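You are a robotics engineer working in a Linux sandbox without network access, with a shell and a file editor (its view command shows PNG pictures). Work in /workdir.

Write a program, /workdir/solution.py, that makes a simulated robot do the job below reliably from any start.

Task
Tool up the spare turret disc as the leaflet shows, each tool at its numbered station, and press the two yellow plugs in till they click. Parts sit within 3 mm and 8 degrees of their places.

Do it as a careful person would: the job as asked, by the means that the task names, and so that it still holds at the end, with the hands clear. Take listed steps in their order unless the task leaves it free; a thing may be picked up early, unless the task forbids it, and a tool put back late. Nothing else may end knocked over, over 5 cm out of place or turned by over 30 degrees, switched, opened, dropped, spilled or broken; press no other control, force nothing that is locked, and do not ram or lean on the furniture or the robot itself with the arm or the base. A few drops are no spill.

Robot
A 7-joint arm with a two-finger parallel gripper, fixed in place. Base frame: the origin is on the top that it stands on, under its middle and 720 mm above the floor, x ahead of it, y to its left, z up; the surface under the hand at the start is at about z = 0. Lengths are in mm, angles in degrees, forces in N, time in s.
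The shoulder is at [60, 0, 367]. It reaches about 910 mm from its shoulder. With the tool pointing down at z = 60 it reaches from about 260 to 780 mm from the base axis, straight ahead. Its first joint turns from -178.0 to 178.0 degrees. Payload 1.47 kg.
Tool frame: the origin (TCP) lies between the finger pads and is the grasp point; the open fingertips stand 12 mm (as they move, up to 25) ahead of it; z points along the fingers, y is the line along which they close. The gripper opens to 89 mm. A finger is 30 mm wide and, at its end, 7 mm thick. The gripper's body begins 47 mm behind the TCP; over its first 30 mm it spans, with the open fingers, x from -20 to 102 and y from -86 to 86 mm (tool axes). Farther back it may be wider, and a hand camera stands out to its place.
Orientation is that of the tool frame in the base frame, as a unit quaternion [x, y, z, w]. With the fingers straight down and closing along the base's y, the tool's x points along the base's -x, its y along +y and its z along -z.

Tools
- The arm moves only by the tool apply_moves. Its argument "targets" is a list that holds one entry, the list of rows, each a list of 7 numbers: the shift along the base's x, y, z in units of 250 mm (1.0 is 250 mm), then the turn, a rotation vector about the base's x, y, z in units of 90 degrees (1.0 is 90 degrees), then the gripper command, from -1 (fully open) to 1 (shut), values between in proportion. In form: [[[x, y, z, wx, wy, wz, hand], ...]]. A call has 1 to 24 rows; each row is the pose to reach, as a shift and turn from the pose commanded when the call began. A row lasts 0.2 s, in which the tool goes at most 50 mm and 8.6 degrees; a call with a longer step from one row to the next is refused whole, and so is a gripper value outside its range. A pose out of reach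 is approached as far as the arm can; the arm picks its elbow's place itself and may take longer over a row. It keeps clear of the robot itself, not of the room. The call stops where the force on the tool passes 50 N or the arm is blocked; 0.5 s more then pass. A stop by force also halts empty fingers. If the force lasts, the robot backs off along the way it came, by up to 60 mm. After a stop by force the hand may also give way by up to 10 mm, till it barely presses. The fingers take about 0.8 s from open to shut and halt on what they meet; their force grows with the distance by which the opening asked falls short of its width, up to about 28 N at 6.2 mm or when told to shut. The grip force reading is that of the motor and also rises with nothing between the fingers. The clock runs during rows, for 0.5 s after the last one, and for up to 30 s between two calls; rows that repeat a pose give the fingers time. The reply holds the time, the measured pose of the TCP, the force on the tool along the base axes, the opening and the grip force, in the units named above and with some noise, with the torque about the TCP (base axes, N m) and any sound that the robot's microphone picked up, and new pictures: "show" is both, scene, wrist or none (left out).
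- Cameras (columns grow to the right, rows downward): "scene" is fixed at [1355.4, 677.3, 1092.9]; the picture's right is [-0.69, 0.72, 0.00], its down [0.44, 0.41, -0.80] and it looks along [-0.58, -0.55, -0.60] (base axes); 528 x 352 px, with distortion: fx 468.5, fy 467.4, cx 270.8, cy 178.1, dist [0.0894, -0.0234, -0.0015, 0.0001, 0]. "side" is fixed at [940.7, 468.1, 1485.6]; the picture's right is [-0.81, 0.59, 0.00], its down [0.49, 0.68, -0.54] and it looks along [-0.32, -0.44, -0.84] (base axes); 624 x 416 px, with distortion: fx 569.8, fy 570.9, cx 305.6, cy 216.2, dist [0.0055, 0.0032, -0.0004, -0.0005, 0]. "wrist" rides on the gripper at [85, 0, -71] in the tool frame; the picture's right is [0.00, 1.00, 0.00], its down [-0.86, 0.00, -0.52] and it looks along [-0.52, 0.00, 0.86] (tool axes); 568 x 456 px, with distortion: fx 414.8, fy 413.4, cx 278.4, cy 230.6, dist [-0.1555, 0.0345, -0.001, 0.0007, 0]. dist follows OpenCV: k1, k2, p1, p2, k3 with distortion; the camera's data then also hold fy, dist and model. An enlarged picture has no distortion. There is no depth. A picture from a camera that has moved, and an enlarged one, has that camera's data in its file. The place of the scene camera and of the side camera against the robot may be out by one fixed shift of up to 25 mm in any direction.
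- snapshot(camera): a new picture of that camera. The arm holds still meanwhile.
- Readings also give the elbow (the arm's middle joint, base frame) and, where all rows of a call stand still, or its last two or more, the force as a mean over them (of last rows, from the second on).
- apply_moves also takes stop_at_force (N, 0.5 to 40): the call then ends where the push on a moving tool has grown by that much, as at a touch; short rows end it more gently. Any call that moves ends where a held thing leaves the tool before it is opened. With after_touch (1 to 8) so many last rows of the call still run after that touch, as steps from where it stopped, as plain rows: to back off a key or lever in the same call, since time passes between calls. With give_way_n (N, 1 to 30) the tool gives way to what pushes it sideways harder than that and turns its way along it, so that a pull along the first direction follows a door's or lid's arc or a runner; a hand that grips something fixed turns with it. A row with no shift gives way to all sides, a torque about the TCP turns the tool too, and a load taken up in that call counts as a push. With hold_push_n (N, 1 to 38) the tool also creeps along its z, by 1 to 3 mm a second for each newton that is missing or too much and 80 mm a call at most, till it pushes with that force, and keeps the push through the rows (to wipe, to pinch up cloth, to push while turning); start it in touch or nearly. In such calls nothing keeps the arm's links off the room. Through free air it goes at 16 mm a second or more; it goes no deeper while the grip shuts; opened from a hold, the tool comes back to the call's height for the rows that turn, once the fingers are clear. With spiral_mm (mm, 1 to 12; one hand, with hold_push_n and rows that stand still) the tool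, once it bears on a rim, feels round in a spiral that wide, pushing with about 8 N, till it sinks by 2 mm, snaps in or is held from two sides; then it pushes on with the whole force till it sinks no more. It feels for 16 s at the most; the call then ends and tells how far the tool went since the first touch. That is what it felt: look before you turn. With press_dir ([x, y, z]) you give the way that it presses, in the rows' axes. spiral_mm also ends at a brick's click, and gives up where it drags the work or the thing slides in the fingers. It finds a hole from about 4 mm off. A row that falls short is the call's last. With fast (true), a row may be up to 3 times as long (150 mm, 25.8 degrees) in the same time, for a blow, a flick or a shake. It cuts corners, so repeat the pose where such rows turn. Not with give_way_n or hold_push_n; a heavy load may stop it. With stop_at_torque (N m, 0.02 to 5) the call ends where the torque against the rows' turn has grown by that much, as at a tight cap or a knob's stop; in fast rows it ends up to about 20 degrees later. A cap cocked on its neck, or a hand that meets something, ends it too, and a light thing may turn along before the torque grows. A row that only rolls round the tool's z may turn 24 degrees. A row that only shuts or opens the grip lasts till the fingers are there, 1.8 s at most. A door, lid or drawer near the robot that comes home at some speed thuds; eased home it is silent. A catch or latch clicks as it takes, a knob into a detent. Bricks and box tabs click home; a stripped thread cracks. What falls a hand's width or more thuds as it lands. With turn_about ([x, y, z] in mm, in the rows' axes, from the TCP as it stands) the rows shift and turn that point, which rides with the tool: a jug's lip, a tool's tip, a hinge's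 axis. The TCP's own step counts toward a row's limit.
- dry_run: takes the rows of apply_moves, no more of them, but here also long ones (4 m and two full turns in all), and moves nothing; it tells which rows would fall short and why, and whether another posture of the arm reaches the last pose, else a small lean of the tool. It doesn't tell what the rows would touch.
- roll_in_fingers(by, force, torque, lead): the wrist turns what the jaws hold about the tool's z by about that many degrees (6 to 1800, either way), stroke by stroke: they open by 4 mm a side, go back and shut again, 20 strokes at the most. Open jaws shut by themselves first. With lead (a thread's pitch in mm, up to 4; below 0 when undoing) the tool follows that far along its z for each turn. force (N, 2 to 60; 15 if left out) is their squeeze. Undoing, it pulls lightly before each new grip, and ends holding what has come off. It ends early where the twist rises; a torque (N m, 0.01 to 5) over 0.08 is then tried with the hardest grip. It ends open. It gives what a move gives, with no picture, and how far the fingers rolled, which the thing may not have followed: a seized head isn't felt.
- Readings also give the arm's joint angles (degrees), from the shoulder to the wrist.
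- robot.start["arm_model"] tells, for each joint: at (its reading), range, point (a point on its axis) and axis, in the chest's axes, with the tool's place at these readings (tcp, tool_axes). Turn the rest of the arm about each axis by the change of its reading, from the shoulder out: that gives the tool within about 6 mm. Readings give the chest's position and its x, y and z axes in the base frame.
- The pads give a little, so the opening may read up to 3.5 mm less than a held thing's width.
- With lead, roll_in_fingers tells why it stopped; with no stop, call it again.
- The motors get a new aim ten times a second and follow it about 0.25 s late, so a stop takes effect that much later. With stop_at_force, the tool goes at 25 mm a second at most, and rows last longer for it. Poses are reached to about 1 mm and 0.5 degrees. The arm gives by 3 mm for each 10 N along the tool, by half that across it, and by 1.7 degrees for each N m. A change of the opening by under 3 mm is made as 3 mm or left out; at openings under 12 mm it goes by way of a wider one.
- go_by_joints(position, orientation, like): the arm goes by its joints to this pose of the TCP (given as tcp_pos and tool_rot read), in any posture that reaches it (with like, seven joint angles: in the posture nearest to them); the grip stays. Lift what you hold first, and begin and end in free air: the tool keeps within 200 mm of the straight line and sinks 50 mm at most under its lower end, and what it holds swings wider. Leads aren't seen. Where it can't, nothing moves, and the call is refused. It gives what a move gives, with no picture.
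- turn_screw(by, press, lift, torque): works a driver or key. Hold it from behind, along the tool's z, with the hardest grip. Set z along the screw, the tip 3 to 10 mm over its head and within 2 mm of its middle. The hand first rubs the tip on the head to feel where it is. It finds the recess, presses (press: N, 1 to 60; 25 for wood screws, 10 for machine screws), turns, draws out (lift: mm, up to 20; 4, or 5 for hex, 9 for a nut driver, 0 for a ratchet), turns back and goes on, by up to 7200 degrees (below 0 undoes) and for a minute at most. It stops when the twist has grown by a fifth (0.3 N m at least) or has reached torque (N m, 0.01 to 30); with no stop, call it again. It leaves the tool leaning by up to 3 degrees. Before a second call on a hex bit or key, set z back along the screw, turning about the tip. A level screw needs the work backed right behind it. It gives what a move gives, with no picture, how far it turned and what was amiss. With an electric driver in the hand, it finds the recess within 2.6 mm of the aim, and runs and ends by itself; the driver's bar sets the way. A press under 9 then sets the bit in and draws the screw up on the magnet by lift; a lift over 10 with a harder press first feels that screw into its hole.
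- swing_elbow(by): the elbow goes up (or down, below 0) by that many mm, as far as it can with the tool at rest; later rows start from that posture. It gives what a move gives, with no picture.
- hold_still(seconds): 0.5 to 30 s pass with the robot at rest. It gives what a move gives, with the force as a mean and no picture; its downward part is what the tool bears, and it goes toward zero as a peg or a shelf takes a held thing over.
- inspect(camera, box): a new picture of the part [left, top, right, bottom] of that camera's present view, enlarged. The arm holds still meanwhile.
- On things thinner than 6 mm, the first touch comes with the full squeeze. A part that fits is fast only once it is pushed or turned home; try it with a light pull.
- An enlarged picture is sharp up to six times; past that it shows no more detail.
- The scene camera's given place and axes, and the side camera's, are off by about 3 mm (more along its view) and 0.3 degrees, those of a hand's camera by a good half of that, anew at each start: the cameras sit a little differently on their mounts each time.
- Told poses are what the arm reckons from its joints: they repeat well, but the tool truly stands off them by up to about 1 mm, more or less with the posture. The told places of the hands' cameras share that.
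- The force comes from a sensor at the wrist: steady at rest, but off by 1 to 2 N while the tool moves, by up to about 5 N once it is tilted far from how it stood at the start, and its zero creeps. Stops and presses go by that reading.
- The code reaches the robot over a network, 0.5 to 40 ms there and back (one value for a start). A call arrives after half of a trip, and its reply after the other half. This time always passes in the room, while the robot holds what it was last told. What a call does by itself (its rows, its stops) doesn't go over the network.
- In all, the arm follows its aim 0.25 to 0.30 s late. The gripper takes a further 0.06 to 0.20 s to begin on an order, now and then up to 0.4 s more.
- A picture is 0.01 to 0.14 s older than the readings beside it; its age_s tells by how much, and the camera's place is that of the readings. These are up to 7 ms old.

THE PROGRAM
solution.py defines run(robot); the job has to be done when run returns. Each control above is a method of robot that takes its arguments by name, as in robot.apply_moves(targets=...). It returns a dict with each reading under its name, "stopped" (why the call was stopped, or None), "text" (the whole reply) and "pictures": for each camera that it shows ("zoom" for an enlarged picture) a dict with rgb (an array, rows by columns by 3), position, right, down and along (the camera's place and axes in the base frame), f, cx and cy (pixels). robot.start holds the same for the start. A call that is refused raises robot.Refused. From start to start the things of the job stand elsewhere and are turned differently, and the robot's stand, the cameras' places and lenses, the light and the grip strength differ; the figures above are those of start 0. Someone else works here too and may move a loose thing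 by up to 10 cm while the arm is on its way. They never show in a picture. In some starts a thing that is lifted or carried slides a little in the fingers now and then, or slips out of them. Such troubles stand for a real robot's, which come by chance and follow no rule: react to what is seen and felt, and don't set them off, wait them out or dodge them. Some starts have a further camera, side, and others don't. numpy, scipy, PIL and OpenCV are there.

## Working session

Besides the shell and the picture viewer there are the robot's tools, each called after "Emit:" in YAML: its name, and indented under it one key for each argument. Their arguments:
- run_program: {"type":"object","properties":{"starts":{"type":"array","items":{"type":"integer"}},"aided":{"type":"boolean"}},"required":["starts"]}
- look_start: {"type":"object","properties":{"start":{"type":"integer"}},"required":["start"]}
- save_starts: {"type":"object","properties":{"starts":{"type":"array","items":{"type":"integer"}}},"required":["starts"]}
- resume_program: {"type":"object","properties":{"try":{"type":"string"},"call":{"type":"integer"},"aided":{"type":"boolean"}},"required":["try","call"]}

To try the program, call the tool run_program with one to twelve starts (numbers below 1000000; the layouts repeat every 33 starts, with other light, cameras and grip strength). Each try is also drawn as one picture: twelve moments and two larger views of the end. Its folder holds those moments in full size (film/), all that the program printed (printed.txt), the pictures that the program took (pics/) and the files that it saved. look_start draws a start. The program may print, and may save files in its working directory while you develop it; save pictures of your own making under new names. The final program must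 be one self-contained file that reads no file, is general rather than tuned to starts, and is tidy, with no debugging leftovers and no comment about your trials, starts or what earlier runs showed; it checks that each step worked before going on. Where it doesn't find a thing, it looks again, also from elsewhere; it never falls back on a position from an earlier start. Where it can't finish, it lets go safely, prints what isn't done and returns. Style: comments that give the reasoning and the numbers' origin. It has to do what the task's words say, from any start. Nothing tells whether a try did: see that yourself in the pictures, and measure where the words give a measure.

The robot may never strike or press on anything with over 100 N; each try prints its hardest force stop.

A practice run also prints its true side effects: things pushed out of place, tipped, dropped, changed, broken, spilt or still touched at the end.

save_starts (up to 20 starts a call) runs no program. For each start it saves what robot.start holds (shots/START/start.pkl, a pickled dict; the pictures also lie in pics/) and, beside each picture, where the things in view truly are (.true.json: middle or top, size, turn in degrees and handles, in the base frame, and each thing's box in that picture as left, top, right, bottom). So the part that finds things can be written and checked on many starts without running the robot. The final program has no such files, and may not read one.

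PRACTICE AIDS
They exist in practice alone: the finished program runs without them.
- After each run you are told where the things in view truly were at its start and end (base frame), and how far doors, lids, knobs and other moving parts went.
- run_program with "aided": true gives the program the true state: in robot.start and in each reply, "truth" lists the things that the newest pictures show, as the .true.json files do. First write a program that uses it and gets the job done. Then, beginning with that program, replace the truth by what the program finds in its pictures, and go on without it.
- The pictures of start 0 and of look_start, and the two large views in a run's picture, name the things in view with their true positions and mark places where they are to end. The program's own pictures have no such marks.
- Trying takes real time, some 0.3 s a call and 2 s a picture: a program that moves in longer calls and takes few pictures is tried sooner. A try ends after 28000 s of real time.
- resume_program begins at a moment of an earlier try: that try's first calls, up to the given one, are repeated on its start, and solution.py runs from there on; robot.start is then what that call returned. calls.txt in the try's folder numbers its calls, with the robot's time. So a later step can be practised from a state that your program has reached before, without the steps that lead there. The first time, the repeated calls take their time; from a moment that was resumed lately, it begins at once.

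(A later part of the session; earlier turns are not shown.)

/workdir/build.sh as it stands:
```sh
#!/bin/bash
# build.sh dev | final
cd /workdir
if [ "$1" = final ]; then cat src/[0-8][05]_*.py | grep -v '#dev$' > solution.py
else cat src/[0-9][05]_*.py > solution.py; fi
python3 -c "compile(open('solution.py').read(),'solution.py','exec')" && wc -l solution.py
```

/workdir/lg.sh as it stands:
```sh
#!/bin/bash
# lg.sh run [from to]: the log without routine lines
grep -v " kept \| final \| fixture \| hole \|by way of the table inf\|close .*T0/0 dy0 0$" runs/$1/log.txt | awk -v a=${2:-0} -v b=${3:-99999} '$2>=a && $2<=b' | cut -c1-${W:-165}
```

```bash
cd /workdir && ./build.sh dev && wc -l src/*.py solution.py && ls runs | tail -20
```

```text
2241 solution.py
   339 src/10_geom.py
   180 src/20_models.py
   344 src/30_vision.py
   277 src/35_scene.py
   224 src/40_arm.py
   245 src/50_plan.py
   553 src/60_job.py
    79 src/90_dev.py
    21 src/collect1.py
    47 src/explore_lib.py
  2241 solution.py
  4550 total
027_start43
028_start44
028_start47
029_start44
029_start47
029_start48
029_start49
030_start50
030_start51
030_start52
030_start53
030_start54
030_start55
030_start56
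030_start57
031_start0
032_start55
032_start58
033_start55
033_start59
```

```bash
cd /workdir && grep -h "====\| left\|TROUBLE\|feel\|wiggle" runs/033_start59/log.txt | cut -c1-150 | head -120
```

```text
 31   43.9 ==== plug at station 4
 47  100.6 left 13.80 yellow[288.0, -291.0, 75.0] y163 T1
 48  111.3 left after spiral 7.10
 54  116.1 left 13.61 yellow[287.0, -294.0, 75.0] y162 T0
 55  126.0 left after spiral 6.62
 65  141.7 ==== plug at station 8
 81  163.9 left 7.20 yellow[413.0, -166.0, 75.0] y177 T0
 87  169.5 left 7.03 yellow[414.0, -167.0, 76.0] y177 T0
 97  184.9 ==== square holder at station 2
114  222.1 left 28.40 square[275.0, -157.0, 92.0] y135 T1
115  224.6 wiggle 3 3.60
116  227.6 left after wiggle 0.63
119  230.4 ==== square holder at station 6
138  268.2 ==== square holder at station 6
156  295.9 left 31.98 square[427.0, -304.0, 90.0] y-45 T2
157  298.4 wiggle 3 1.00
159  301.9 wiggle 6 1.40
162  305.3 feel 5.16 False
163  307.7 feel -4.95 False
171  314.4 left 30.38 square[427.0, -304.0, 90.0] y-45 T3
172  316.9 wiggle 3 0.80
174  320.4 wiggle 6 2.80
175  323.1 left after wiggle 10.39
176  325.6 wiggle 6 0.40
179  328.7 feel 0.50 True
180  329.9 feel -0.50 True
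189  341.3 ==== square holder at station 6
206  371.3 left 3.50 square[424.0, -304.0, 90.0] y-45 T1
207  373.9 wiggle 3 1.30
209  377.4 wiggle 6 2.80
210  378.5 left after wiggle 1.98
213  381.2 ==== round holder at station 5
230  407.5 left 29.79 round [353.0, -318.0, 90.0] y121 T1
231  410.0 wiggle 3 1.70
233  413.5 wiggle 6 3.10
234  416.8 left after wiggle 1.59
237  419.4 ==== round holder at station 1
247  436.4 TROUBLE the fingers did not get hold of the round holder
248  437.9 ==== round holder at station 1
267  466.1 left 2.35 round [351.0, -140.0, 90.0] y6 T0
274  473.6 ==== round holder at station 7
286  502.0   .. stopped in row 2: the held thing left the tool; the commanded pose is now the measured one
286  502.0 TROUBLE the round holder slipped out of the fingers
291  508.6 ==== round holder at station 7
313  550.4 left 3.87 round [440.0, -229.0, 91.0] y129 T0
320  559.9 ==== round holder at station 3
337  599.5 ==== round holder at station 3
358  636.4 left 2.00 round [260.0, -232.0, 90.0] y79 T1
361  639.1 ==== sleeve at station 5
377  666.8 left 8.93 brass [351.0, -320.0, 111.0] y-107 T0 round [350.0, -320.0, 52.0] y121 T0
384  674.1 ==== sleeve at station 1
400  703.4 left 6.03 brass [352.0, -138.0, 111.0] y163 T0 round [350.0, -140.0, 52.0] y7 T0
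407  710.6 ==== sleeve at station 7
423  744.2 left 7.46 round [440.0, -230.0, 52.0] y130 T0 brass [439.0, -229.0, 112.0] y155 T1
430  751.8 ==== sleeve at station 3
446  784.1 left 6.51 round [260.0, -230.0, 52.0] y79 T0 brass [259.0, -231.0, 111.0] y-11 T0
453  791.0 ==== sleeve at station 3
457  799.7 ==== countersink at station 5
474  832.6 left 2.41 brass [350.0, -320.0, 77.0] y-109 T0 round [350.0, -320.0, 52.0] y121 T0 counte[351.0, -322.0, 147.0] y-8 T0
475  835.1 wiggle 3 0.00
477  838.6 wiggle 6 2.50
478  839.8 left after wiggle 2.51
479  842.4 wiggle 6 0.10
487  851.1 ==== countersink at station 5
504  880.2 left 2.60 brass [349.0, -320.0, 77.0] y-111 T0 round [350.0, -320.0, 52.0] y121 T0 counte[349.0, -320.0, 147.0] y-11 T0
505  882.8 wiggle 3 0.00
507  886.3 wiggle 6 2.40
508  887.6 left after wiggle 2.60
509  890.2 wiggle 6 0.10
517  898.9 ==== countersink at station 5
534  925.3 left 3.12 brass [349.0, -320.0, 77.0] y-114 T0 round [350.0, -320.0, 52.0] y121 T0 counte[350.0, -319.0, 146.0] y-3 T0
535  927.8 wiggle 3 0.00
537  931.3 wiggle 6 2.20
538  932.5 left after wiggle 3.22
539  935.0 wiggle 6 0.00
547  943.5 ==== countersink at station 5
564  971.1 left 3.12 brass [349.0, -320.0, 77.0] y-118 T0 round [350.0, -320.0, 52.0] y121 T0 counte[349.0, -319.0, 145.0] y-1 T0
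565  973.6 wiggle 3 0.00
567  977.1 wiggle 6 2.50
568  978.3 left after wiggle 3.32
569  980.9 wiggle 6 0.00
577  989.1 ==== countersink at station 5
594 1017.6 left 3.75 brass [349.0, -319.0, 77.0] y-119 T0 round [350.0, -320.0, 52.0] y121 T0 counte[349.0, -318.0, 146.0] y-5 T1
595 1020.2 wiggle 3 0.00
597 1023.7 wiggle 6 2.40
598 1024.9 left after wiggle 3.75
599 1027.4 wiggle 6 0.00
607 1036.2 ==== countersink at station 5
624 1065.9 left 3.36 brass [349.0, -320.0, 77.0] y-118 T0 round [350.0, -320.0, 52.0] y121 T0 counte[348.0, -319.0, 147.0] y1 T1
625 1068.5 wiggle 3 0.00
627 1071.9 wiggle 6 2.80
628 1073.2 left after wiggle 3.16
629 1075.7 wiggle 6 0.10
637 1084.2 ==== countersink at station 5
654 1112.4 left 3.40 brass [349.0, -320.0, 77.0] y-119 T0 round [350.0, -320.0, 52.0] y121 T0 counte[350.0, -319.0, 146.0] y1 T1
655 1115.0 wiggle 3 0.00
657 1118.5 wiggle 6 2.80
658 1119.7 left after wiggle 3.30
659 1122.2 wiggle 6 0.00
667 1131.1 ==== countersink at station 5
684 1160.9 left 4.07 brass [350.0, -320.0, 77.0] y-119 T0 round [350.0, -320.0, 52.0] y121 T0 counte[348.0, -319.0, 145.0] y-2 T1
685 1163.5 wiggle 3 0.10
687 1166.9 wiggle 6 2.40
688 1168.1 left after wiggle 4.28
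689 1170.6 wiggle 6 0.10
697 1179.5 ==== countersink at station 5
715 1209.4 left 3.76 brass [349.0, -320.0, 77.0] y-119 T0 round [350.0, -320.0, 52.0] y121 T0 counte[348.0, -319.0, 145.0] y3 T0
716 1211.9 wiggle 3 0.10
718 1215.4 wiggle 6 1.00
726 1224.1 ==== countersink at station 5
744 1253.2 left 4.34 brass [350.0, -320.0, 77.0] y-118 T0 round [350.0, -320.0, 52.0] y122 T0 counte[349.0, -320.0, 144.0] y2 T0
745 1255.7 wiggle 3 0.10
747 1259.2 wiggle 6 2.40
748 1260.4 left after wiggle 4.14
749 1263.0 wiggle 6 0.00
757 1271.8 ==== countersink at station 5
775 1301.3 left 3.22 brass [350.0, -320.0, 77.0] y-119 T0 round [350.0, -320.0, 52.0] y122 T0 counte[349.0, -320.0, 146.0] y-2 T0
776 1303.9 wiggle 3 0.00
778 1307.3 wiggle 6 2.30
779 1308.6 left after wiggle 2.92
```

```bash
cd /workdir && cat src/60_job.py
```

```text
# ------------------------------------------------------------------- the job

@dataclass(frozen=True)
class Seat:
    """A part's place: the height of its foot when home, and that of the mouth of the hole that it goes in."""
    kind: Kind
    station: int
    foot: float
    mouth: float
    socket: "Seat" = None  # the seat of the part that has that hole; None for the disc itself

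    @property
    def depth(self):
        return self.mouth - self.foot

    def __str__(self):
        return f"{self.kind.name} at station {self.station}"


def leaflet_steps():
    """The seats in the leaflet's order; the tool list tells which tool goes where."""
    tools = {5: COUNTERSINK, 1: SPOT_DRILL, 7: TAP, 3: TWIST_DRILL}  # the short ones first
    plugs = [Seat(PLUG, k, 36, DISC_TOP) for k in (4, 8)]
    squares = [Seat(SQUARE, k, 20, DISC_TOP) for k in (2, 6)]
    rounds = [Seat(ROUND, k, 20, DISC_TOP) for k in tools]
    sleeves = [Seat(SLEEVE, holder.station, 58, 84, holder) for holder in rounds]
    return plugs + squares + rounds + sleeves + [Seat(tools[s.station], s.station, 56, 96, s) for s in sleeves]


SEATS = leaflet_steps()


class Job:
    def __init__(self, robot):
        self.arm, self.scene = Arm(robot), Scene()
        self.random = np.random.default_rng(0)
        self.surveys = 0
        self.setbacks = []  # where parts were when an attempt on them failed
        self.pressed = set()  # the seats whose plugs have clicked

    def space(self, but=None):
        """The hand keeps above any part that may have been overlooked (87 mm at the most).  When all
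        are accounted for, a part is carried as low as it can be, for it has less far to fall."""
        held = self.arm.held
        known = Counter(body.shape for body in self.scene.bodies() + [held] * bool(held))
        overlooked = any(known[kind] < kind.count for kind in KINDS)
        return Space(self.arm.kinematics, self.scene.bodies(but), 30 if held and not overlooked else 95)

    def go(self, tool, joints=None):
        self.arm.travel(tool, self.arm.kinematics.solve(tool[None], joints)[0][0], self.space())

    # Looking

    def survey(self):
        """Pictures of the whole bench from two arcs high above it, from other places each time."""
        shift = wrap(self.surveys * 137.5) / 12
        self.surveys += 1
        self.arm.opening = OPEN
        inner = [(way, 400, 600, 15) for way in (-135, -90, -45, 0, 45)]
        outer = [(way, 600, 560, 28) for way in range(50, -131, -30)]
        pictures = []
        for way, radius, height, pitch in inner[1:] + outer + inner[:1]:
            R = hand_rot(way + shift, pitch)
            eye = self.arm.kinematics.shoulder * [1, 1, 0] + turn(Z, way + shift) @ (radius, 0, height)
            self.go(pose(eye - R @ CAMERA_MOUNT[:3, 3], R))
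            pictures.append(self.arm.look())
        return pictures

    def study_disc(self, height):
        """Pictures of the disc from three sides."""
        self.arm.opening = OPEN
        above, pictures = self.scene.disc.pose[:3, 3] + height * Z, []
        for side in (-120, 0, 120):
            self.go(pose(above, hand_rot(heading(above - self.arm.kinematics.shoulder) + side)))
            pictures.append(self.arm.look())
        return pictures

    def get_bearings(self):
        """Finds the fixtures, the disc's numbers, the camera's true seat and the parts."""
        scene, pictures = self.scene, []
        self.arm.rise(100)
        for _ in range(3):
            pictures += self.survey()
            if scene.find_fixtures(pictures):
                break
        if not scene.disc:
            raise Trouble("the turret disc was not found")
        close = self.study_disc(250)
        disc = seat_camera(pictures[::2] + close, scene.disc, lambda: scene.windows(close, scene.disc))
        note("disc z", disc.pose[2, 3]) #dev
        scene.disc, lead = read_numbers(Body(DISC, raised(disc.pose, -disc.pose[2, 3])), close)
        note("disc", scene.disc.pose[:3, 3], heading(scene.disc.pose[:3, 0]), lead, self.arm.camera.seat[:3, 3]) #dev
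        if lead < 0.1:  # a clear reading leads by about 0.3
            scene.disc, _ = read_numbers(scene.disc, self.study_disc(200))
        scene.refit_fixtures(pictures + close)
        scene.find_parts(pictures + close, scene.cells(4))
        keep(self, "survey", pictures + close, scene.disc.middle) #dev
        report(self, "survey") #dev

    def look_closely(self, about, reach=100):
        self.arm.opening = OPEN
        pictures = []
        for tool, joints in self.space().viewpoints(about, self.arm.joints, self.random):
            self.go(tool, joints)
            pictures.append(self.arm.look())
        keep(self, "close", pictures, about) #dev
        if pictures:
            self.scene.revise(pictures, cells_over(about - reach, about + reach, 4))
        self.claim_seats()
        report(self, "close", about, 60) #dev

    def search(self, kind):
        """Looks over the whole bench afresh, and then closely at the grey things, on which steel hardly shows."""
        scene, pictures = self.scene, self.survey()
        keep(self, "search", pictures, self.scene.disc.middle) #dev
        scene.revise(pictures, scene.cells(4))
        report(self, "search") #dev
        for fixture in scene.firm():
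            if fixture.shape in (TOOL_RACK, HOLDER_RACK, DISC) and not self.candidates(kind):
                self.look_closely(fixture.middle + 30 * Z, fixture.shape.radius)

    def setbacks_at(self, part):
        return sum(norm((spot - part.middle)[:2]) < 40 for spot in self.setbacks)

    @lru_cache(64)
    def is_urgent(self, part):
        """Whether a part has fallen on the disc, or stands so near it that the holders to come would fence it in."""
        def cost_among(more):
            site = Site(Space(self.arm.kinematics, self.scene.firm() + more, 0), part)
            return best_transfer(site, site, np.zeros).cost

        away = norm((part.middle - self.scene.disc.middle)[:2])
        holders = [self.home(seat) for seat in SEATS if seat.kind in (SQUARE, ROUND) and self.is_due(seat)]
        if away < 125 or away > 230 or not holders:
            return away < 125
        later = cost_among(holders)
        return later > 6 and later > cost_among([]) + 2

    def candidates(self, kind):
        """The loose parts of a kind, and any other that has to be moved while it can."""
        return [part for part in self.scene.loose
                if (part.shape is kind or self.is_urgent(part)) and self.setbacks_at(part) < 5]

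    def find(self, kind):
        """The candidate to take next, just seen from close by; None if there is none."""
        def awkwardness(part):
            crowd = sum(norm(other.middle - part.middle) < 80 for other in self.scene.loose)
            doubt = 10 * max(0.5 - part.agreement, 0)
            return 3 * self.setbacks_at(part) + (part.pose[2, 2] < 0.9) + crowd + doubt - 7 * self.is_urgent(part)

        for _ in range(6):
            if not self.candidates(kind):
                break
            about = min(self.candidates(kind), key=awkwardness).middle
            self.look_closely(about)
            near = [part for part in self.candidates(kind) if norm(part.middle - about) < 40]
            if near:
                return min(near, key=awkwardness)
        return None

    # Keeping track of the seats

    def home(self, seat):
        """The seat's part as it is to be: square holders with the tip outward."""
        T = self.scene.disc.pose @ pose(on_disc(seat.station), turn(Z, 45 * (seat.station - 1)))
        if seat.socket:
            T[:2, 3] = self.scene.seated[seat.socket].pose[:2, 3]
        T[2, 3] = seat.foot
        return Body(seat.kind, T)

    def is_due(self, seat):
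        return seat not in self.scene.seated and (not seat.socket or seat.socket in self.scene.seated)

    def claim_seats(self):
        """Counts as seated the loose parts that are seen to be home, within the task's 3 mm and 8 degrees."""
        for seat in SEATS:
            if self.is_due(seat) and (seat.kind is not PLUG or seat in self.pressed):
                home = self.home(seat)
                for part in [body for body in self.scene.loose if body.shape is seat.kind]:
                    axes = [2] if seat.kind.turned else [0, 2]
                    if norm(part.middle - home.middle) < 2.8 and angle_between(part.pose.T[axes, :3], home.pose.T[axes, :3]).max() < 6:
                        self.scene.loose.remove(part)
                        self.scene.seated[seat] = home
                        note("claimed", seat) #dev
                        break

    def doubt(self, seat):
        """Takes a seat's part and those in it for loose, till a close look has shown where they are."""
        about = self.scene.seated[seat].middle
        for other in SEATS[SEATS.index(seat):]:
            if other.station == seat.station and other in self.scene.seated:
                self.scene.loose.append(self.scene.seated.pop(other))
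        self.look_closely(about)

    def check_seats(self):
        """Looks at the whole disc once more, for a part may have been disturbed since it was seated."""
        pictures = self.study_disc(290)
        keep(self, "final", pictures, self.scene.disc.middle) #dev
        for seat in SEATS:
            part = self.scene.seated.get(seat)
            if part:
                agreement, _ = agreement_of(part, self.scene.windows(pictures, part))
                note("final", seat, agreement, truth_near(part.pose)) #dev
                if agreement < 0.15:
                    self.doubt(seat)

    # Planning

    def seat_site(self, seat, space):
        """A part is let go only when 12 mm of it are in the hole.  The hand aims 2.5 mm too deep, to feel the bottom."""
        return Site(space, self.home(seat), seat.depth - 10, headroom=4.5)

    def whim(self, part):
        return lambda count: 0.3 * self.setbacks_at(part) * self.random.random(count)

    def table_sites(self, kind, space):
        """For each of a few free spots: the sites of a part standing there, or lying there in several ways."""
        for spot in space.free_spots(self.scene.table, self.scene.disc.middle):
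            poses = [pose(spot, turn(Z, yaw) @ rest) @ pose(-kind.middle) for rest in kind.rests
                     for yaw in range(0, 360, 360 if kind.turned and rest[2, 2] > 0.99 else 45) if rest[2, 2] > 0.99 or abs(rest[2, 2]) < 0.6]
            yield [Site(space, Body(kind, raised(T, -place(T, kind.corners)[:, 2].min()))) for T in poses]

    def plan(self, part, seat=None):
        """A transfer of the part to its seat or, failing that, to a spot where it can be taken better; and which it is.

        Without a seat, the part is only to be put out of the way.
        """
        space, whim = self.space(but=part), self.whim(part)
        start, end = Site(space, part), seat and self.seat_site(seat, space)
        best = direct = best_transfer(start, end, whim) if seat else Transfer(np.inf)
        least = direct.cost
        note("direct", direct.cost) #dev
        for sites in self.table_sites(part.shape, space):
            if least < (7 if best is direct else 10):
                break
            for between in sites:
                first = best_transfer(start, between, whim, min(least - 2, 9))
                cost = first.cost + (min(best_transfer(between, end, whim).cost, 12) if seat and first.hold else 2)
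                if cost < least:
                    best, least = first, cost
            note("by way of the table", best.cost, least) #dev
        return best, best is direct

    # Handling

    def pick(self, part, transfer):
        arm, reach, name = self.arm, transfer.start, part.shape.name
        grasp = inverse(reach.part.pose) @ reach.tool
        note("grasp", transfer.hold.width, grasp[:3, 3], "lean", angle_between(reach.tool[:3, 2], -Z), angle_between(transfer.end.tool[:3, 2], -Z), "gap", reach.gap, transfer.end.gap, "short", transfer.end.short, reach.joints, transfer.end.joints) #dev
        arm.opening = reach.gap
        self.go(raised(reach.tool, 80), reach.joints)
        # A last look, for the part may have been moved meanwhile.
        picture = arm.look()
        keep(self, "hover", [picture], part.middle) #dev
        windows, seen = self.scene.windows([picture], part), reach.part
        if windows:
            seen, matched, _ = fit_edges(seen, windows, (1.5, 1.5, 0, 0, 0, 2), (6, 4, 3, 2))
            agreement, area = agreement_of(seen, windows)
            note("hover", seen.middle - part.middle, matched, agreement, area, truth_near(pose(part.middle))) #dev
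            if area > 100 and agreement < 0.4 * part.agreement and matched < 0.25 and not self.setbacks_at(part):
                raise Trouble(f"the {name} is no longer where it was")
        tool = seen.pose @ grasp
        arm.follow(raised(tool, 65), stop_at_force=7)
        arm.follow(tool, pace=SLOW if reach.gap < transfer.hold.width + 17 else 0.86, stop_at_force=7)  # slowly if it is narrow
        if not arm.is_at(tool):
            raise Trouble(f"the hand met something on its way down to the {name}")
        off = place(inverse(arm.tool), tool[:3, 3]) * [1, 0, 1]
        arm.set_gap(0)
        note("gap", arm.gap, off) #dev
        if not -4 < arm.gap - transfer.hold.width < 2:  # the pads give a little
            arm.set_gap(reach.gap)
            raise Trouble(f"the fingers did not get hold of the {name}")
        self.scene.loose.remove(part)
        arm.held = Body(part.shape, pose(off) @ inverse(grasp))
        arm.rise(35)

    def see_held(self, picture, may_have_slid=True):
        """Finds how the part really sits in the fingers.

        One picture hardly shows a shift along its line of sight.  So the fit is free only in what the
        part's weight can do to it: a slide downward, and a swing between the pads.
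        """
        arm, tool = self.arm, picture.hand.pose
        kind, expected = arm.held.shape, tool @ arm.held.pose
        middle, axis = place(expected, kind.middle), tool[:3, 1]
        windows = windows_on([picture], self.scene.bodies(), middle - 15 * Z, kind.radius + 35)
        pinch = place(tool, (finger_tip(arm.gap) - 12) * Z)
        slide = np.concatenate([unit(axis * axis[2] - Z), np.zeros(3)])
        swung = np.concatenate([np.radians(np.cross(axis, middle - pinch)), axis])
        slack = np.column_stack([np.kron(np.eye(2), tool[:3, :3])[:, :4] * (0.8, 0.4, 0.8, 0.3), 1.5 * slide, 2 * swung])
        fits = []
        downs = np.arange(0, arm.grip_left(), 4) if may_have_slid else [0]
        for down, angle in [*grid(downs, (0, -6, 6, -13, 13, -22, 22, -33, 33)), *grid([0], (-45, 45, -60, 60, -75, 75))]:
            guess = Body(kind, nudged(pose(down * slide[:3]) @ expected, pinch, np.append(np.zeros(3), angle * axis)))
            part, matched, matches = fit_edges(guess, windows, slack, (7, 5, 3, 2))
            # Only a clearly better match shows that it has moved; a real slide makes it 1.5 to 3 times as good.
            # A slide and a swing that together leave the foot where it was in the picture prove nothing.
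            unseen = down > 4 and norm(picture.pixels(part.pose[:3, 3]) - picture.pixels(expected[:3, 3])) < 5
            handicap = 1.27 + (down + abs(angle)) / 250 + unseen if fits else 1
            fits.append(((matches + 15) * (1 + agreement_of(part, windows)[0]) / handicap, part))
            if len(fits) == 1: first = (matched, agreement_of(part, windows)) #dev
            if len(fits) == 1 and matched > 0.8:
                break
        _, part = max(fits, key=lambda fit: fit[0])
        note("held", first, "choice", np.argmax([f[0] for f in fits]), max(f[0] for f in fits) / fits[0][0], "moved", part.middle - middle, rotation_vector((part.pose @ inverse(expected))[:3, :3]) @ axis, "ERR", truth_error(part)) #dev
        arm.held = Body(kind, inverse(tool) @ part.pose)
        return part

    def see_hole(self, seat, picture, part):
        """The middle of the seat's hole, as this picture shows it."""
        scene, mouth = self.scene, self.home(seat).pose[:3, 3]
        socket = scene.seated[seat.socket] if seat.socket else scene.disc
        windows = windows_on([picture], [*scene.bodies(but=socket), part], socket.middle, socket.shape.radius + 20)
        if windows:
            fitted, matched, _ = fit_edges(socket, windows, (0.8, 0.8, 0, 0, 0, 0.2), (5, 4, 3, 2))
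            note("hole", place(fitted.pose @ inverse(socket.pose), mouth) - mouth, matched, agreement_of(fitted, windows)) #dev
            mouth = place(fitted.pose @ inverse(socket.pose), mouth)
        return mouth[:2]

    def lower(self, seat, till):
        """Lowers the held part till its foot is at that height, and tells whether it met something on the way.

        A part that sticks is wiggled for as long as that helps: so a chamfer leads it in, and a square holder's
        pin finds its hole.  A plug fits too closely for that and takes the robot's spiral, which stops
        only at the bottom and could run the fingers into the disc if they held anything else.
        """
        arm = self.arm
        arm.sink(arm.foot() - till, 8)
        note("left", arm.foot() - seat.foot, truth_near(self.home(seat).pose)) #dev
        touched = stuck = bool(arm.stopped)
        if seat.kind is PLUG:
            if touched and abs(arm.foot() - seat.mouth) < 4:
                arm.push(4, spiral_mm=4)
                note("left after spiral", arm.foot() - seat.foot) #dev
            return touched
        for angle in (3, 6):
            for _ in range(2):
                if not (stuck and arm.foot() > till + 4.5 and arm.wiggle(angle)):
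                    break
                arm.sink(arm.foot() - till, 8)
                note("left after wiggle", arm.foot() - seat.foot) #dev
                stuck = arm.stopped
        return touched

    def insert(self, seat, transfer):
        """Puts the held part into its hole and tells whether it was felt to go right home."""
        arm, reach = self.arm, transfer.end
        goal, site = reach.part.pose.copy(), self.seat_site(seat, self.space())
        self.go(raised(goal, seat.depth + 25 + arm.sag()) @ inverse(arm.held.pose), reach.joints)
        on_rim = jammed = False
        for aside in (0, 0, 1.5, -1.5):  # the pictures are least sure along the camera's view
            for above in (10, 5):
                picture = arm.look()
                keep(self, "held", [picture], goal[:3, 3]) #dev
                hole = self.see_hole(seat, picture, self.see_held(picture, not on_rim))
                goal[:2, 3] = hole + aside * unit(np.cross(arm.tool[:3, 1], Z))[:2]
                # The part may sit otherwise than planned, and the hand have to stop elsewhere.
                tool = goal @ inverse(arm.held.pose)
                short = site.shortfall(tool[None], transfer.hold.width, transfer.hold.width + 10, 1, False)[0]
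                if short > site.may_drop + 4:
                    raise Trouble(f"the {seat.kind.name} has turned too far in the fingers")
                arm.follow(raised(tool, seat.depth + above), stop_at_force=8)
            note("aim", (arm.tool @ arm.held.pose - goal)[:2, 3], "short", short, arm.stopped or "") #dev
            touched = self.lower(seat, seat.foot + short - 2.5)
            left = arm.foot() - seat.foot
            # A plug stops 5 mm short till it is pressed, a square holder 8 mm till its pin goes in.
            in_hole = left < 9 or arm.is_in_hole()
            # One that stops short in its hole a second time has more likely slid in the fingers, and is home.
            if in_hole and (left < short + 7 or jammed):
                return abs(left) < 2.5 and short < 2.5
            on_rim, jammed = touched and not in_hole, in_hole
            if on_rim and left > seat.depth + 3:  # it hangs lower than it seemed to
                arm.held = Body(seat.kind, inverse(arm.tool) @ raised(arm.tool @ arm.held.pose, seat.depth - 1 - left))
            arm.rise(seat.depth + 10 if in_hole else 20)
        raise Trouble(f"the {seat.kind.name} did not go into its hole")

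    def press(self, plug):
        """Presses a plug that stands in its hole, and tells whether it is home.

        Shut fingertips on its flat top right it if it is cocked, as long as the hand gives way sideways.
        """
        arm, site = self.arm, Site(self.space(but=plug), plug)
        top = plug.pose[2, 3] + PLUG.length + finger_tip(0)
        tools = pose((*plug.middle[:2], top), hand_rot(np.arange(0, 360, 15)))
        joints, cost = site.space.postures(tools)
        cost += abs(joints - arm.joints).max(1) / 100 + 10 * site.shortfall(tools, 0, 0, 5, False)
        if cost.min() > 10:
            return False
        arm.opening, clicks = 0, arm.clicks
        self.go(raised(tools[cost.argmin()], 20), joints[cost.argmin()])
        arm.sink(24, 4)
        for force in (22, 28, 28) if arm.stopped else ():  # push fits take up to 24 N
            arm.push(force, give_way_n=2)
            note("pressed", arm.tool[2, 3] - top, arm.clicks - clicks) #dev
            if arm.tool[2, 3] < top + 1.5:
                break
        # It stands 5 mm proud till it clicks.
        home = abs(arm.tool[2, 3] - top) < (2.5 if arm.clicks > clicks else 1.5)
        arm.rise(50)
        arm.set_gap(40)
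        return home

    def seat_part(self, seat, transfer):
        self.pressed.discard(seat)
        felt_home = self.insert(seat, transfer)
        self.let_go(transfer.end.gap)
        part = self.home(seat)
        self.scene.loose.append(part)
        if seat.kind is PLUG:
            felt_home = self.press(part)
            self.pressed |= {seat} if felt_home else set()
        self.scene.seated[seat] = self.scene.loose.pop()
        picture = self.arm.look()
        keep(self, "after", [picture], part.middle) #dev
        agreement, area = agreement_of(part, self.scene.windows([picture], part))
        note("after", felt_home, agreement, area, truth_near(part.pose)) #dev
        if not felt_home or agreement < 0.25:
            self.doubt(seat)

    def let_go(self, gap):
        self.arm.held = None
        self.arm.set_gap(gap)
        self.arm.follow(raised(self.arm.tool, 75), pace=0.5)

    def set_down(self, reach):
        arm = self.arm
        self.go(raised(reach.part.pose, 40 + arm.sag()) @ inverse(arm.held.pose), reach.joints)
        picture = arm.look()
        keep(self, "held", [picture], reach.part.middle) #dev
        self.see_held(picture)
        arm.follow(raised(reach.part.pose, 12) @ inverse(arm.held.pose), stop_at_force=8)
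        arm.sink((arm.tool @ arm.held.pose - reach.part.pose)[2, 3] + 6, 4)
        self.scene.loose.append(Body(arm.held.shape, arm.tool @ arm.held.pose))
        self.let_go(reach.gap)

    def put_aside(self):
        """Sets the held part down on a free spot as it hangs, turned with the arm's first joint."""
        arm = self.arm
        spot = next(self.space().free_spots(self.scene.table, self.scene.disc.middle))
        shoulder, T = arm.kinematics.shoulder, arm.tool @ arm.held.pose
        T = pose(spot, turn(Z, heading(spot - shoulder) - heading(T[:3, 3] - shoulder)) @ T[:3, :3]) @ pose(-arm.held.shape.middle)
        part = Body(arm.held.shape, raised(T, -place(T, arm.held.shape.corners)[:, 2].min()))
        self.set_down(Reach(part, None, None, min(arm.gap + 18, OPEN), 0))

    def move_away(self, part):
        """Sets a loose part down on a free spot, and tells whether the hand could get at it."""
        transfer, _ = self.plan(part)
        if transfer.hold:
            self.pick(part, transfer)
            self.set_down(transfer.end)
        return bool(transfer.hold)

    def shove(self, part):
        """Pushes a part away from what hems it in, and tells whether there was a way to."""
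        arm, way = self.arm, best_shove(self.space(but=part), part, self.scene.table, self.whim(part))
        note("shove", way and way[2]) #dev
        if way:
            tool, joints, shift = way
            arm.opening = 0
            self.go(raised(tool, 80), joints)
            arm.sink(80, 6)
            if arm.is_at(tool):
                arm.follow(pose(shift) @ tool, stop_at_force=8)  # the heaviest part weighs 5 N
            pushed = (arm.tool - tool)[:3, 3] * [1, 1, 0]
            arm.follow(pose(-0.05 * pushed) @ arm.tool)
            arm.rise(80)
            self.setbacks.append(part.middle)
            self.look_closely(part.middle + 0.7 * pushed)
        return bool(way)

    def make_way(self, part):
        """Frees a part that the hand can't get at: from other parts if they are the trouble, else by a push."""
        alone = Site(Space(self.arm.kinematics, self.scene.firm(), 0), part)
        others = [other for other in self.scene.loose if other is not part and norm(other.middle - part.middle) < 100]
        others.sort(key=lambda other: norm(other.middle - part.middle))
        hemmed_in = best_transfer(alone, alone, self.whim(part)).hold
        if not (hemmed_in and any(map(self.move_away, others)) or self.shove(part)):
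            raise Trouble(f"the hand can't get at the {part.shape.name}")

    # The whole

    def attempt(self, seat, part):
        """One grasp toward getting this part into this seat or, if it is of another kind, out of the way."""
        transfer, direct = self.plan(part, seat if part.shape is seat.kind else None)
        others = Relief([other for other in self.scene.loose if other is not part], 2)
        if not transfer.hold:
            self.make_way(part)
        elif not direct:
            self.pick(part, transfer)
            self.set_down(transfer.end)
        elif others.room(place(self.home(seat).pose, seat.kind.shell)) > 0:
            self.pick(part, transfer)
            self.seat_part(seat, transfer)
        else:
            raise Trouble("another part lies in the way")

    def recover(self, trouble):
        """Gets the hand free and empty, and looks for a part that has fallen."""
        for _ in range(3):
            try:
                self.arm.rise(50)
                if self.arm.held:
                    self.put_aside()
                if trouble.fell_at is not None:
                    self.look_closely(trouble.fell_at * [1, 1, 0] + 30 * Z)
                return
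            except Trouble as further:
                note("FURTHER TROUBLE", further) #dev
                trouble = further if further.fell_at is not None else trouble

    def fill(self, seat):
        searches = 0
        for _ in range(12):
            if not self.is_due(seat):
                return
            note("====", seat) #dev
            part = None
            try:
                part = self.find(seat.kind)
                if not self.is_due(seat) or not part and searches == 2:
                    return
                if part:
                    self.attempt(seat, part)
                else:
                    searches += 1
                    self.search(seat.kind)
            except Trouble as trouble:
                print(f"{seat}: {trouble}")
                note("TROUBLE", trouble) #dev
                self.setbacks += [part.middle] if part else []
                self.recover(trouble)

    def work(self):
        self.get_bearings()
        for _ in range(2):
            for seat in SEATS:
                self.fill(seat)
            self.check_seats()
            if len(self.scene.seated) == len(SEATS):
                break


def run(robot):
    job = Job(robot)
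    try:
        job.work()
    except Trouble as trouble:
        print(f"Stopped: {trouble}")
        job.recover(trouble)
    missing = [str(seat) for seat in SEATS if seat not in job.scene.seated]
    print("Not done: " + ", ".join(missing) if missing else "The disc is tooled up.")
```

```bash
cd /workdir && W=220 ./lg.sh 033_start59 799 900
```

```text
457  799.7 claimed sleeve at station 3
457  799.7 ==== countersink at station 5
461  808.5     close countersink [ 137 -424   44] e[1.9 -2.1 1.2] T0/0 dy0 (1359.73 0.85 0.56)
461  808.5 direct 2.02
461  808.5 grasp 25.00 [0.0 -0.0 79.3] lean 0.00 0.00 gap 43.00 43.00 short 0.00 [-80 22 0 136 0 21 -1] [-48 13 0 136 0 30 -3]
463  813.9 hover [-1.5 0.6 0.0] 0.60 0.90 740.72 counte[137.0, -424.0, 44.0] y-41 T0
466  819.4 gap 24.80 [-0.6 -0.0 0.3]
470  823.8 held (0.50 (0.77 456.94)) choice 0 1.00 moved [0.2 -0.0 0.5] 0.37 ERR [0.1 -1.2 2.6] T0/0
472  826.4 held (0.53 (0.63 493.46)) choice 0 1.00 moved [0.2 -0.3 0.3] 0.41 ERR [-0.0 -1.0 2.5] T0/0
473  827.8 aim [-0.1 -0.7] short 0.00 
474  832.6 left 2.41 brass [350.0, -320.0, 77.0] y-109 T0 round [350.0, -320.0, 52.0] y121 T0 counte[351.0, -322.0, 147.0] y-8 T0
475  835.1 wiggle 3 0.00
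477  838.6 wiggle 6 2.50
478  839.8 left after wiggle 2.51
479  842.4 wiggle 6 0.10
483  846.0 after False 0.62 458.18 brass [349.0, -320.0, 77.0] y-112 T0 round [350.0, -320.0, 52.0] y121 T0 counte[349.0, -320.0, 100.0] y-7 T0
487  851.1     close countersink [ 349 -320  100] e[1.1 -1.1 2.7] T0/0 dy0 (637.86 0.73 0.55)
487  851.1 ==== countersink at station 5
491  858.6     close countersink [ 349 -320  100] e[1.4 -0.8 2.5] T0/0 dy0 (691.02 0.75 0.57)
491  858.6 direct 2.02
491  858.6 grasp 25.00 [-0.0 0.0 79.3] lean 0.00 0.00 gap 43.00 43.00 short 0.00 [-48 13 0 137 0 30 -7] [-48 13 0 136 0 30 -3]
493  862.9 hover [0.0 -0.2 0.0] 0.54 0.79 491.10 brass [349.0, -320.0, 77.0] y-112 T0 round [350.0, -320.0, 52.0] y121 T0 counte[349.0, -320.0, 100.0] y-7 T0
496  868.8 gap 24.80 [0.2 -0.0 0.0]
500  872.1 held (0.52 (0.80 526.13)) choice 0 1.00 moved [0.2 -0.2 -0.2] 0.80 ERR [1.2 -1.5 3.3] T0/0
502  874.3 held (0.53 (0.68 501.71)) choice 0 1.00 moved [0.0 -0.0 -0.3] 0.38 ERR [1.3 -0.9 2.4] T0/0
503  875.5 aim [-0.2 -0.3] short 0.00 
504  880.2 left 2.60 brass [349.0, -320.0, 77.0] y-111 T0 round [350.0, -320.0, 52.0] y121 T0 counte[349.0, -320.0, 147.0] y-11 T0
505  882.8 wiggle 3 0.00
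507  886.3 wiggle 6 2.40
508  887.6 left after wiggle 2.60
509  890.2 wiggle 6 0.10
513  893.8 after False 0.71 447.97 brass [349.0, -320.0, 77.0] y-113 T0 round [350.0, -320.0, 52.0] y121 T0 counte[349.0, -320.0, 100.0] y-12 T0
517  898.9     close countersink [ 349 -320  100] e[1.8 -0.6 3.0] T0/0 dy0 (562.58 0.63 0.51)
517  898.9 ==== countersink at station 5
```

```bash
cd /workdir && grep -h "disc z\| disc " runs/033_start59/log.txt | cut -c1-200; grep -h "survey" runs/033_start59/log.txt | cut -c1-120; grep -h " close " runs/033_start59/log.txt | awk '{print}' | cut -c1-110 | head -40
```

```text
 31   43.9 disc z 0.16
 31   43.9 disc [351.8 -231.5 0.0] 90.04 0.35 [-0.8 -1.1 0.2]
 31   43.9 kept 1 survey pics [1, 2, 3, 4, 5, 6, 7, 8, 9, 10, 11, 12, 13, 14, 15]
 31   43.9     survey round holder [ 543 -438   32] e[3.4 -1.7 -0.5] T0/0 dy0 (4392.63 0.67 0.49)
 31   43.9     survey round holder [ 693 -376   32] e[4.1 -0.8 0.6] T0/0 dy0 (2453.79 0.69 0.59)
 31   43.9     survey square holder [ 527 -331   33] e[4.1 -1.9 -0.1] T0/0 dy0 (8428.30 0.71 0.57)
 31   43.9     survey square holder [805 -75  18] e[4.6 -0.0 1.2] T91/90 dy0 (3567.77 0.73 0.63)
 31   43.9     survey plug [ 734 -240   39] e[3.7 -1.1 0.3] T0/0 dy0 (1119.78 0.85 0.65)
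 35   79.3 kept 2 close pics [16, 17]
 35   79.3     close plug [ 668 -240   39] e[2.2 -2.1 2.4] T0/0 dy0 (1031.74 0.87 0.67)
 69  147.3 kept 9 close pics [24, 25]
 69  147.3     close plug [ 734 -240   39] e[1.8 -1.8 2.9] T4/0 dy0 (1011.49 0.83 0.43)
101  191.2 kept 16 close pics [32, 33]
101  191.2     close square holder [ 527 -331   33] e[2.4 -1.6 3.1] T0/0 dy1 (3051.20 0.66 0.53)
124  236.9 kept 21 close pics [38, 39]
124  236.9     close square holder [805 -75  18] e[4.8 -1.9 2.8] T90/90 dy0 (4130.50 0.78 0.49)
143  275.2 kept 24 close pics [42, 43]
143  275.2     close square holder [ -40 -438   18] e[0.9 -2.4 1.2] T89/90 dy0 (4792.69 0.91 0.55)
189  341.3 kept 31 close pics [50, 51]
189  341.3     close square holder [ 425 -304   53] e[1.1 -2.5 2.5] T0/0 dy-0 (3248.34 0.81 0.46)
193  350.0 kept 32 close pics [52, 53]
193  350.0     close square holder [ 425 -304   53] e[1.9 -2.0 2.3] T0/0 dy-1 (3307.93 0.83 0.49)
217  387.4 kept 37 close pics [58, 59]
217  387.4     close round holder [683 -96  32] e[2.2 -0.9 4.1] T0/0 dy0 (2588.04 0.78 0.62)
241  425.9 kept 42 close pics [64, 65]
241  425.9     close round holder [ 543 -438   32] e[2.0 -1.3 3.4] T0/0 dy0 (2646.44 0.74 0.54)
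253  443.2 kept 44 close pics [67, 68]
253  443.2     close round holder [ 693 -376   32] e[1.1 -3.3 0.4] T0/0 dy0 (2334.28 0.70 0.47)
274  473.6 kept 49 close pics [73, 74]
274  473.6     close round holder [ 350 -140   52] e[1.7 -1.5 0.0] T0/0 dy0 0
278  483.8 kept 50 close pics [75, 76]
278  483.8     close round holder [520  -7  32] e[1.8 -0.6 2.8] T180/180 dy0 (2660.21 0.81 0.76)
291  508.6 kept 52 close pics [78, 79]
291  508.6     close round holder [494 -28  32] e[2.5 0.4 2.8] T180/180 dy0 (2502.72 0.78 0.64)
295  516.5 kept 53 close pics [80, 81]
299  523.4 kept 54 close pics [82, 83]
299  523.4     close round holder [ 532 -361   20] e[2.2 -1.1 3.3] T89/90 dy0 (3191.03 0.81 0.63)
320  559.9 kept 59 close pics [88, 89]
320  559.9     close round holder [ 440 -230   52] e[1.8 -1.4 0.0] T0/0 dy0 0
324  569.2 kept 60 close pics [90, 91]
324  569.2     close round holder [494 -28  32] e[2.1 -0.0 2.7] T180/180 dy0 (2694.63 0.82 0.71)
342  606.8 kept 63 close pics [94, 95]
342  606.8     close round holder [495  18  20] e[2.2 0.3 2.3] T90/90 dy0 (3063.45 0.83 0.52)
365  645.6 kept 68 close pics [100, 101]
365  645.6     close sleeve [302 -25  19] e[2.1 -0.7 1.3] T0/0 dy0 (1636.78 0.91 0.59)
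384  674.1 kept 73 close pics [106, 107]
384  674.1     close sleeve [ 350 -320   77] e[1.8 -1.5 0.0] T0/0 dy0 0
384  674.1     close round holder [ 350 -320   52] e[1.8 -1.5 0.0] T0/0 dy0 0
```

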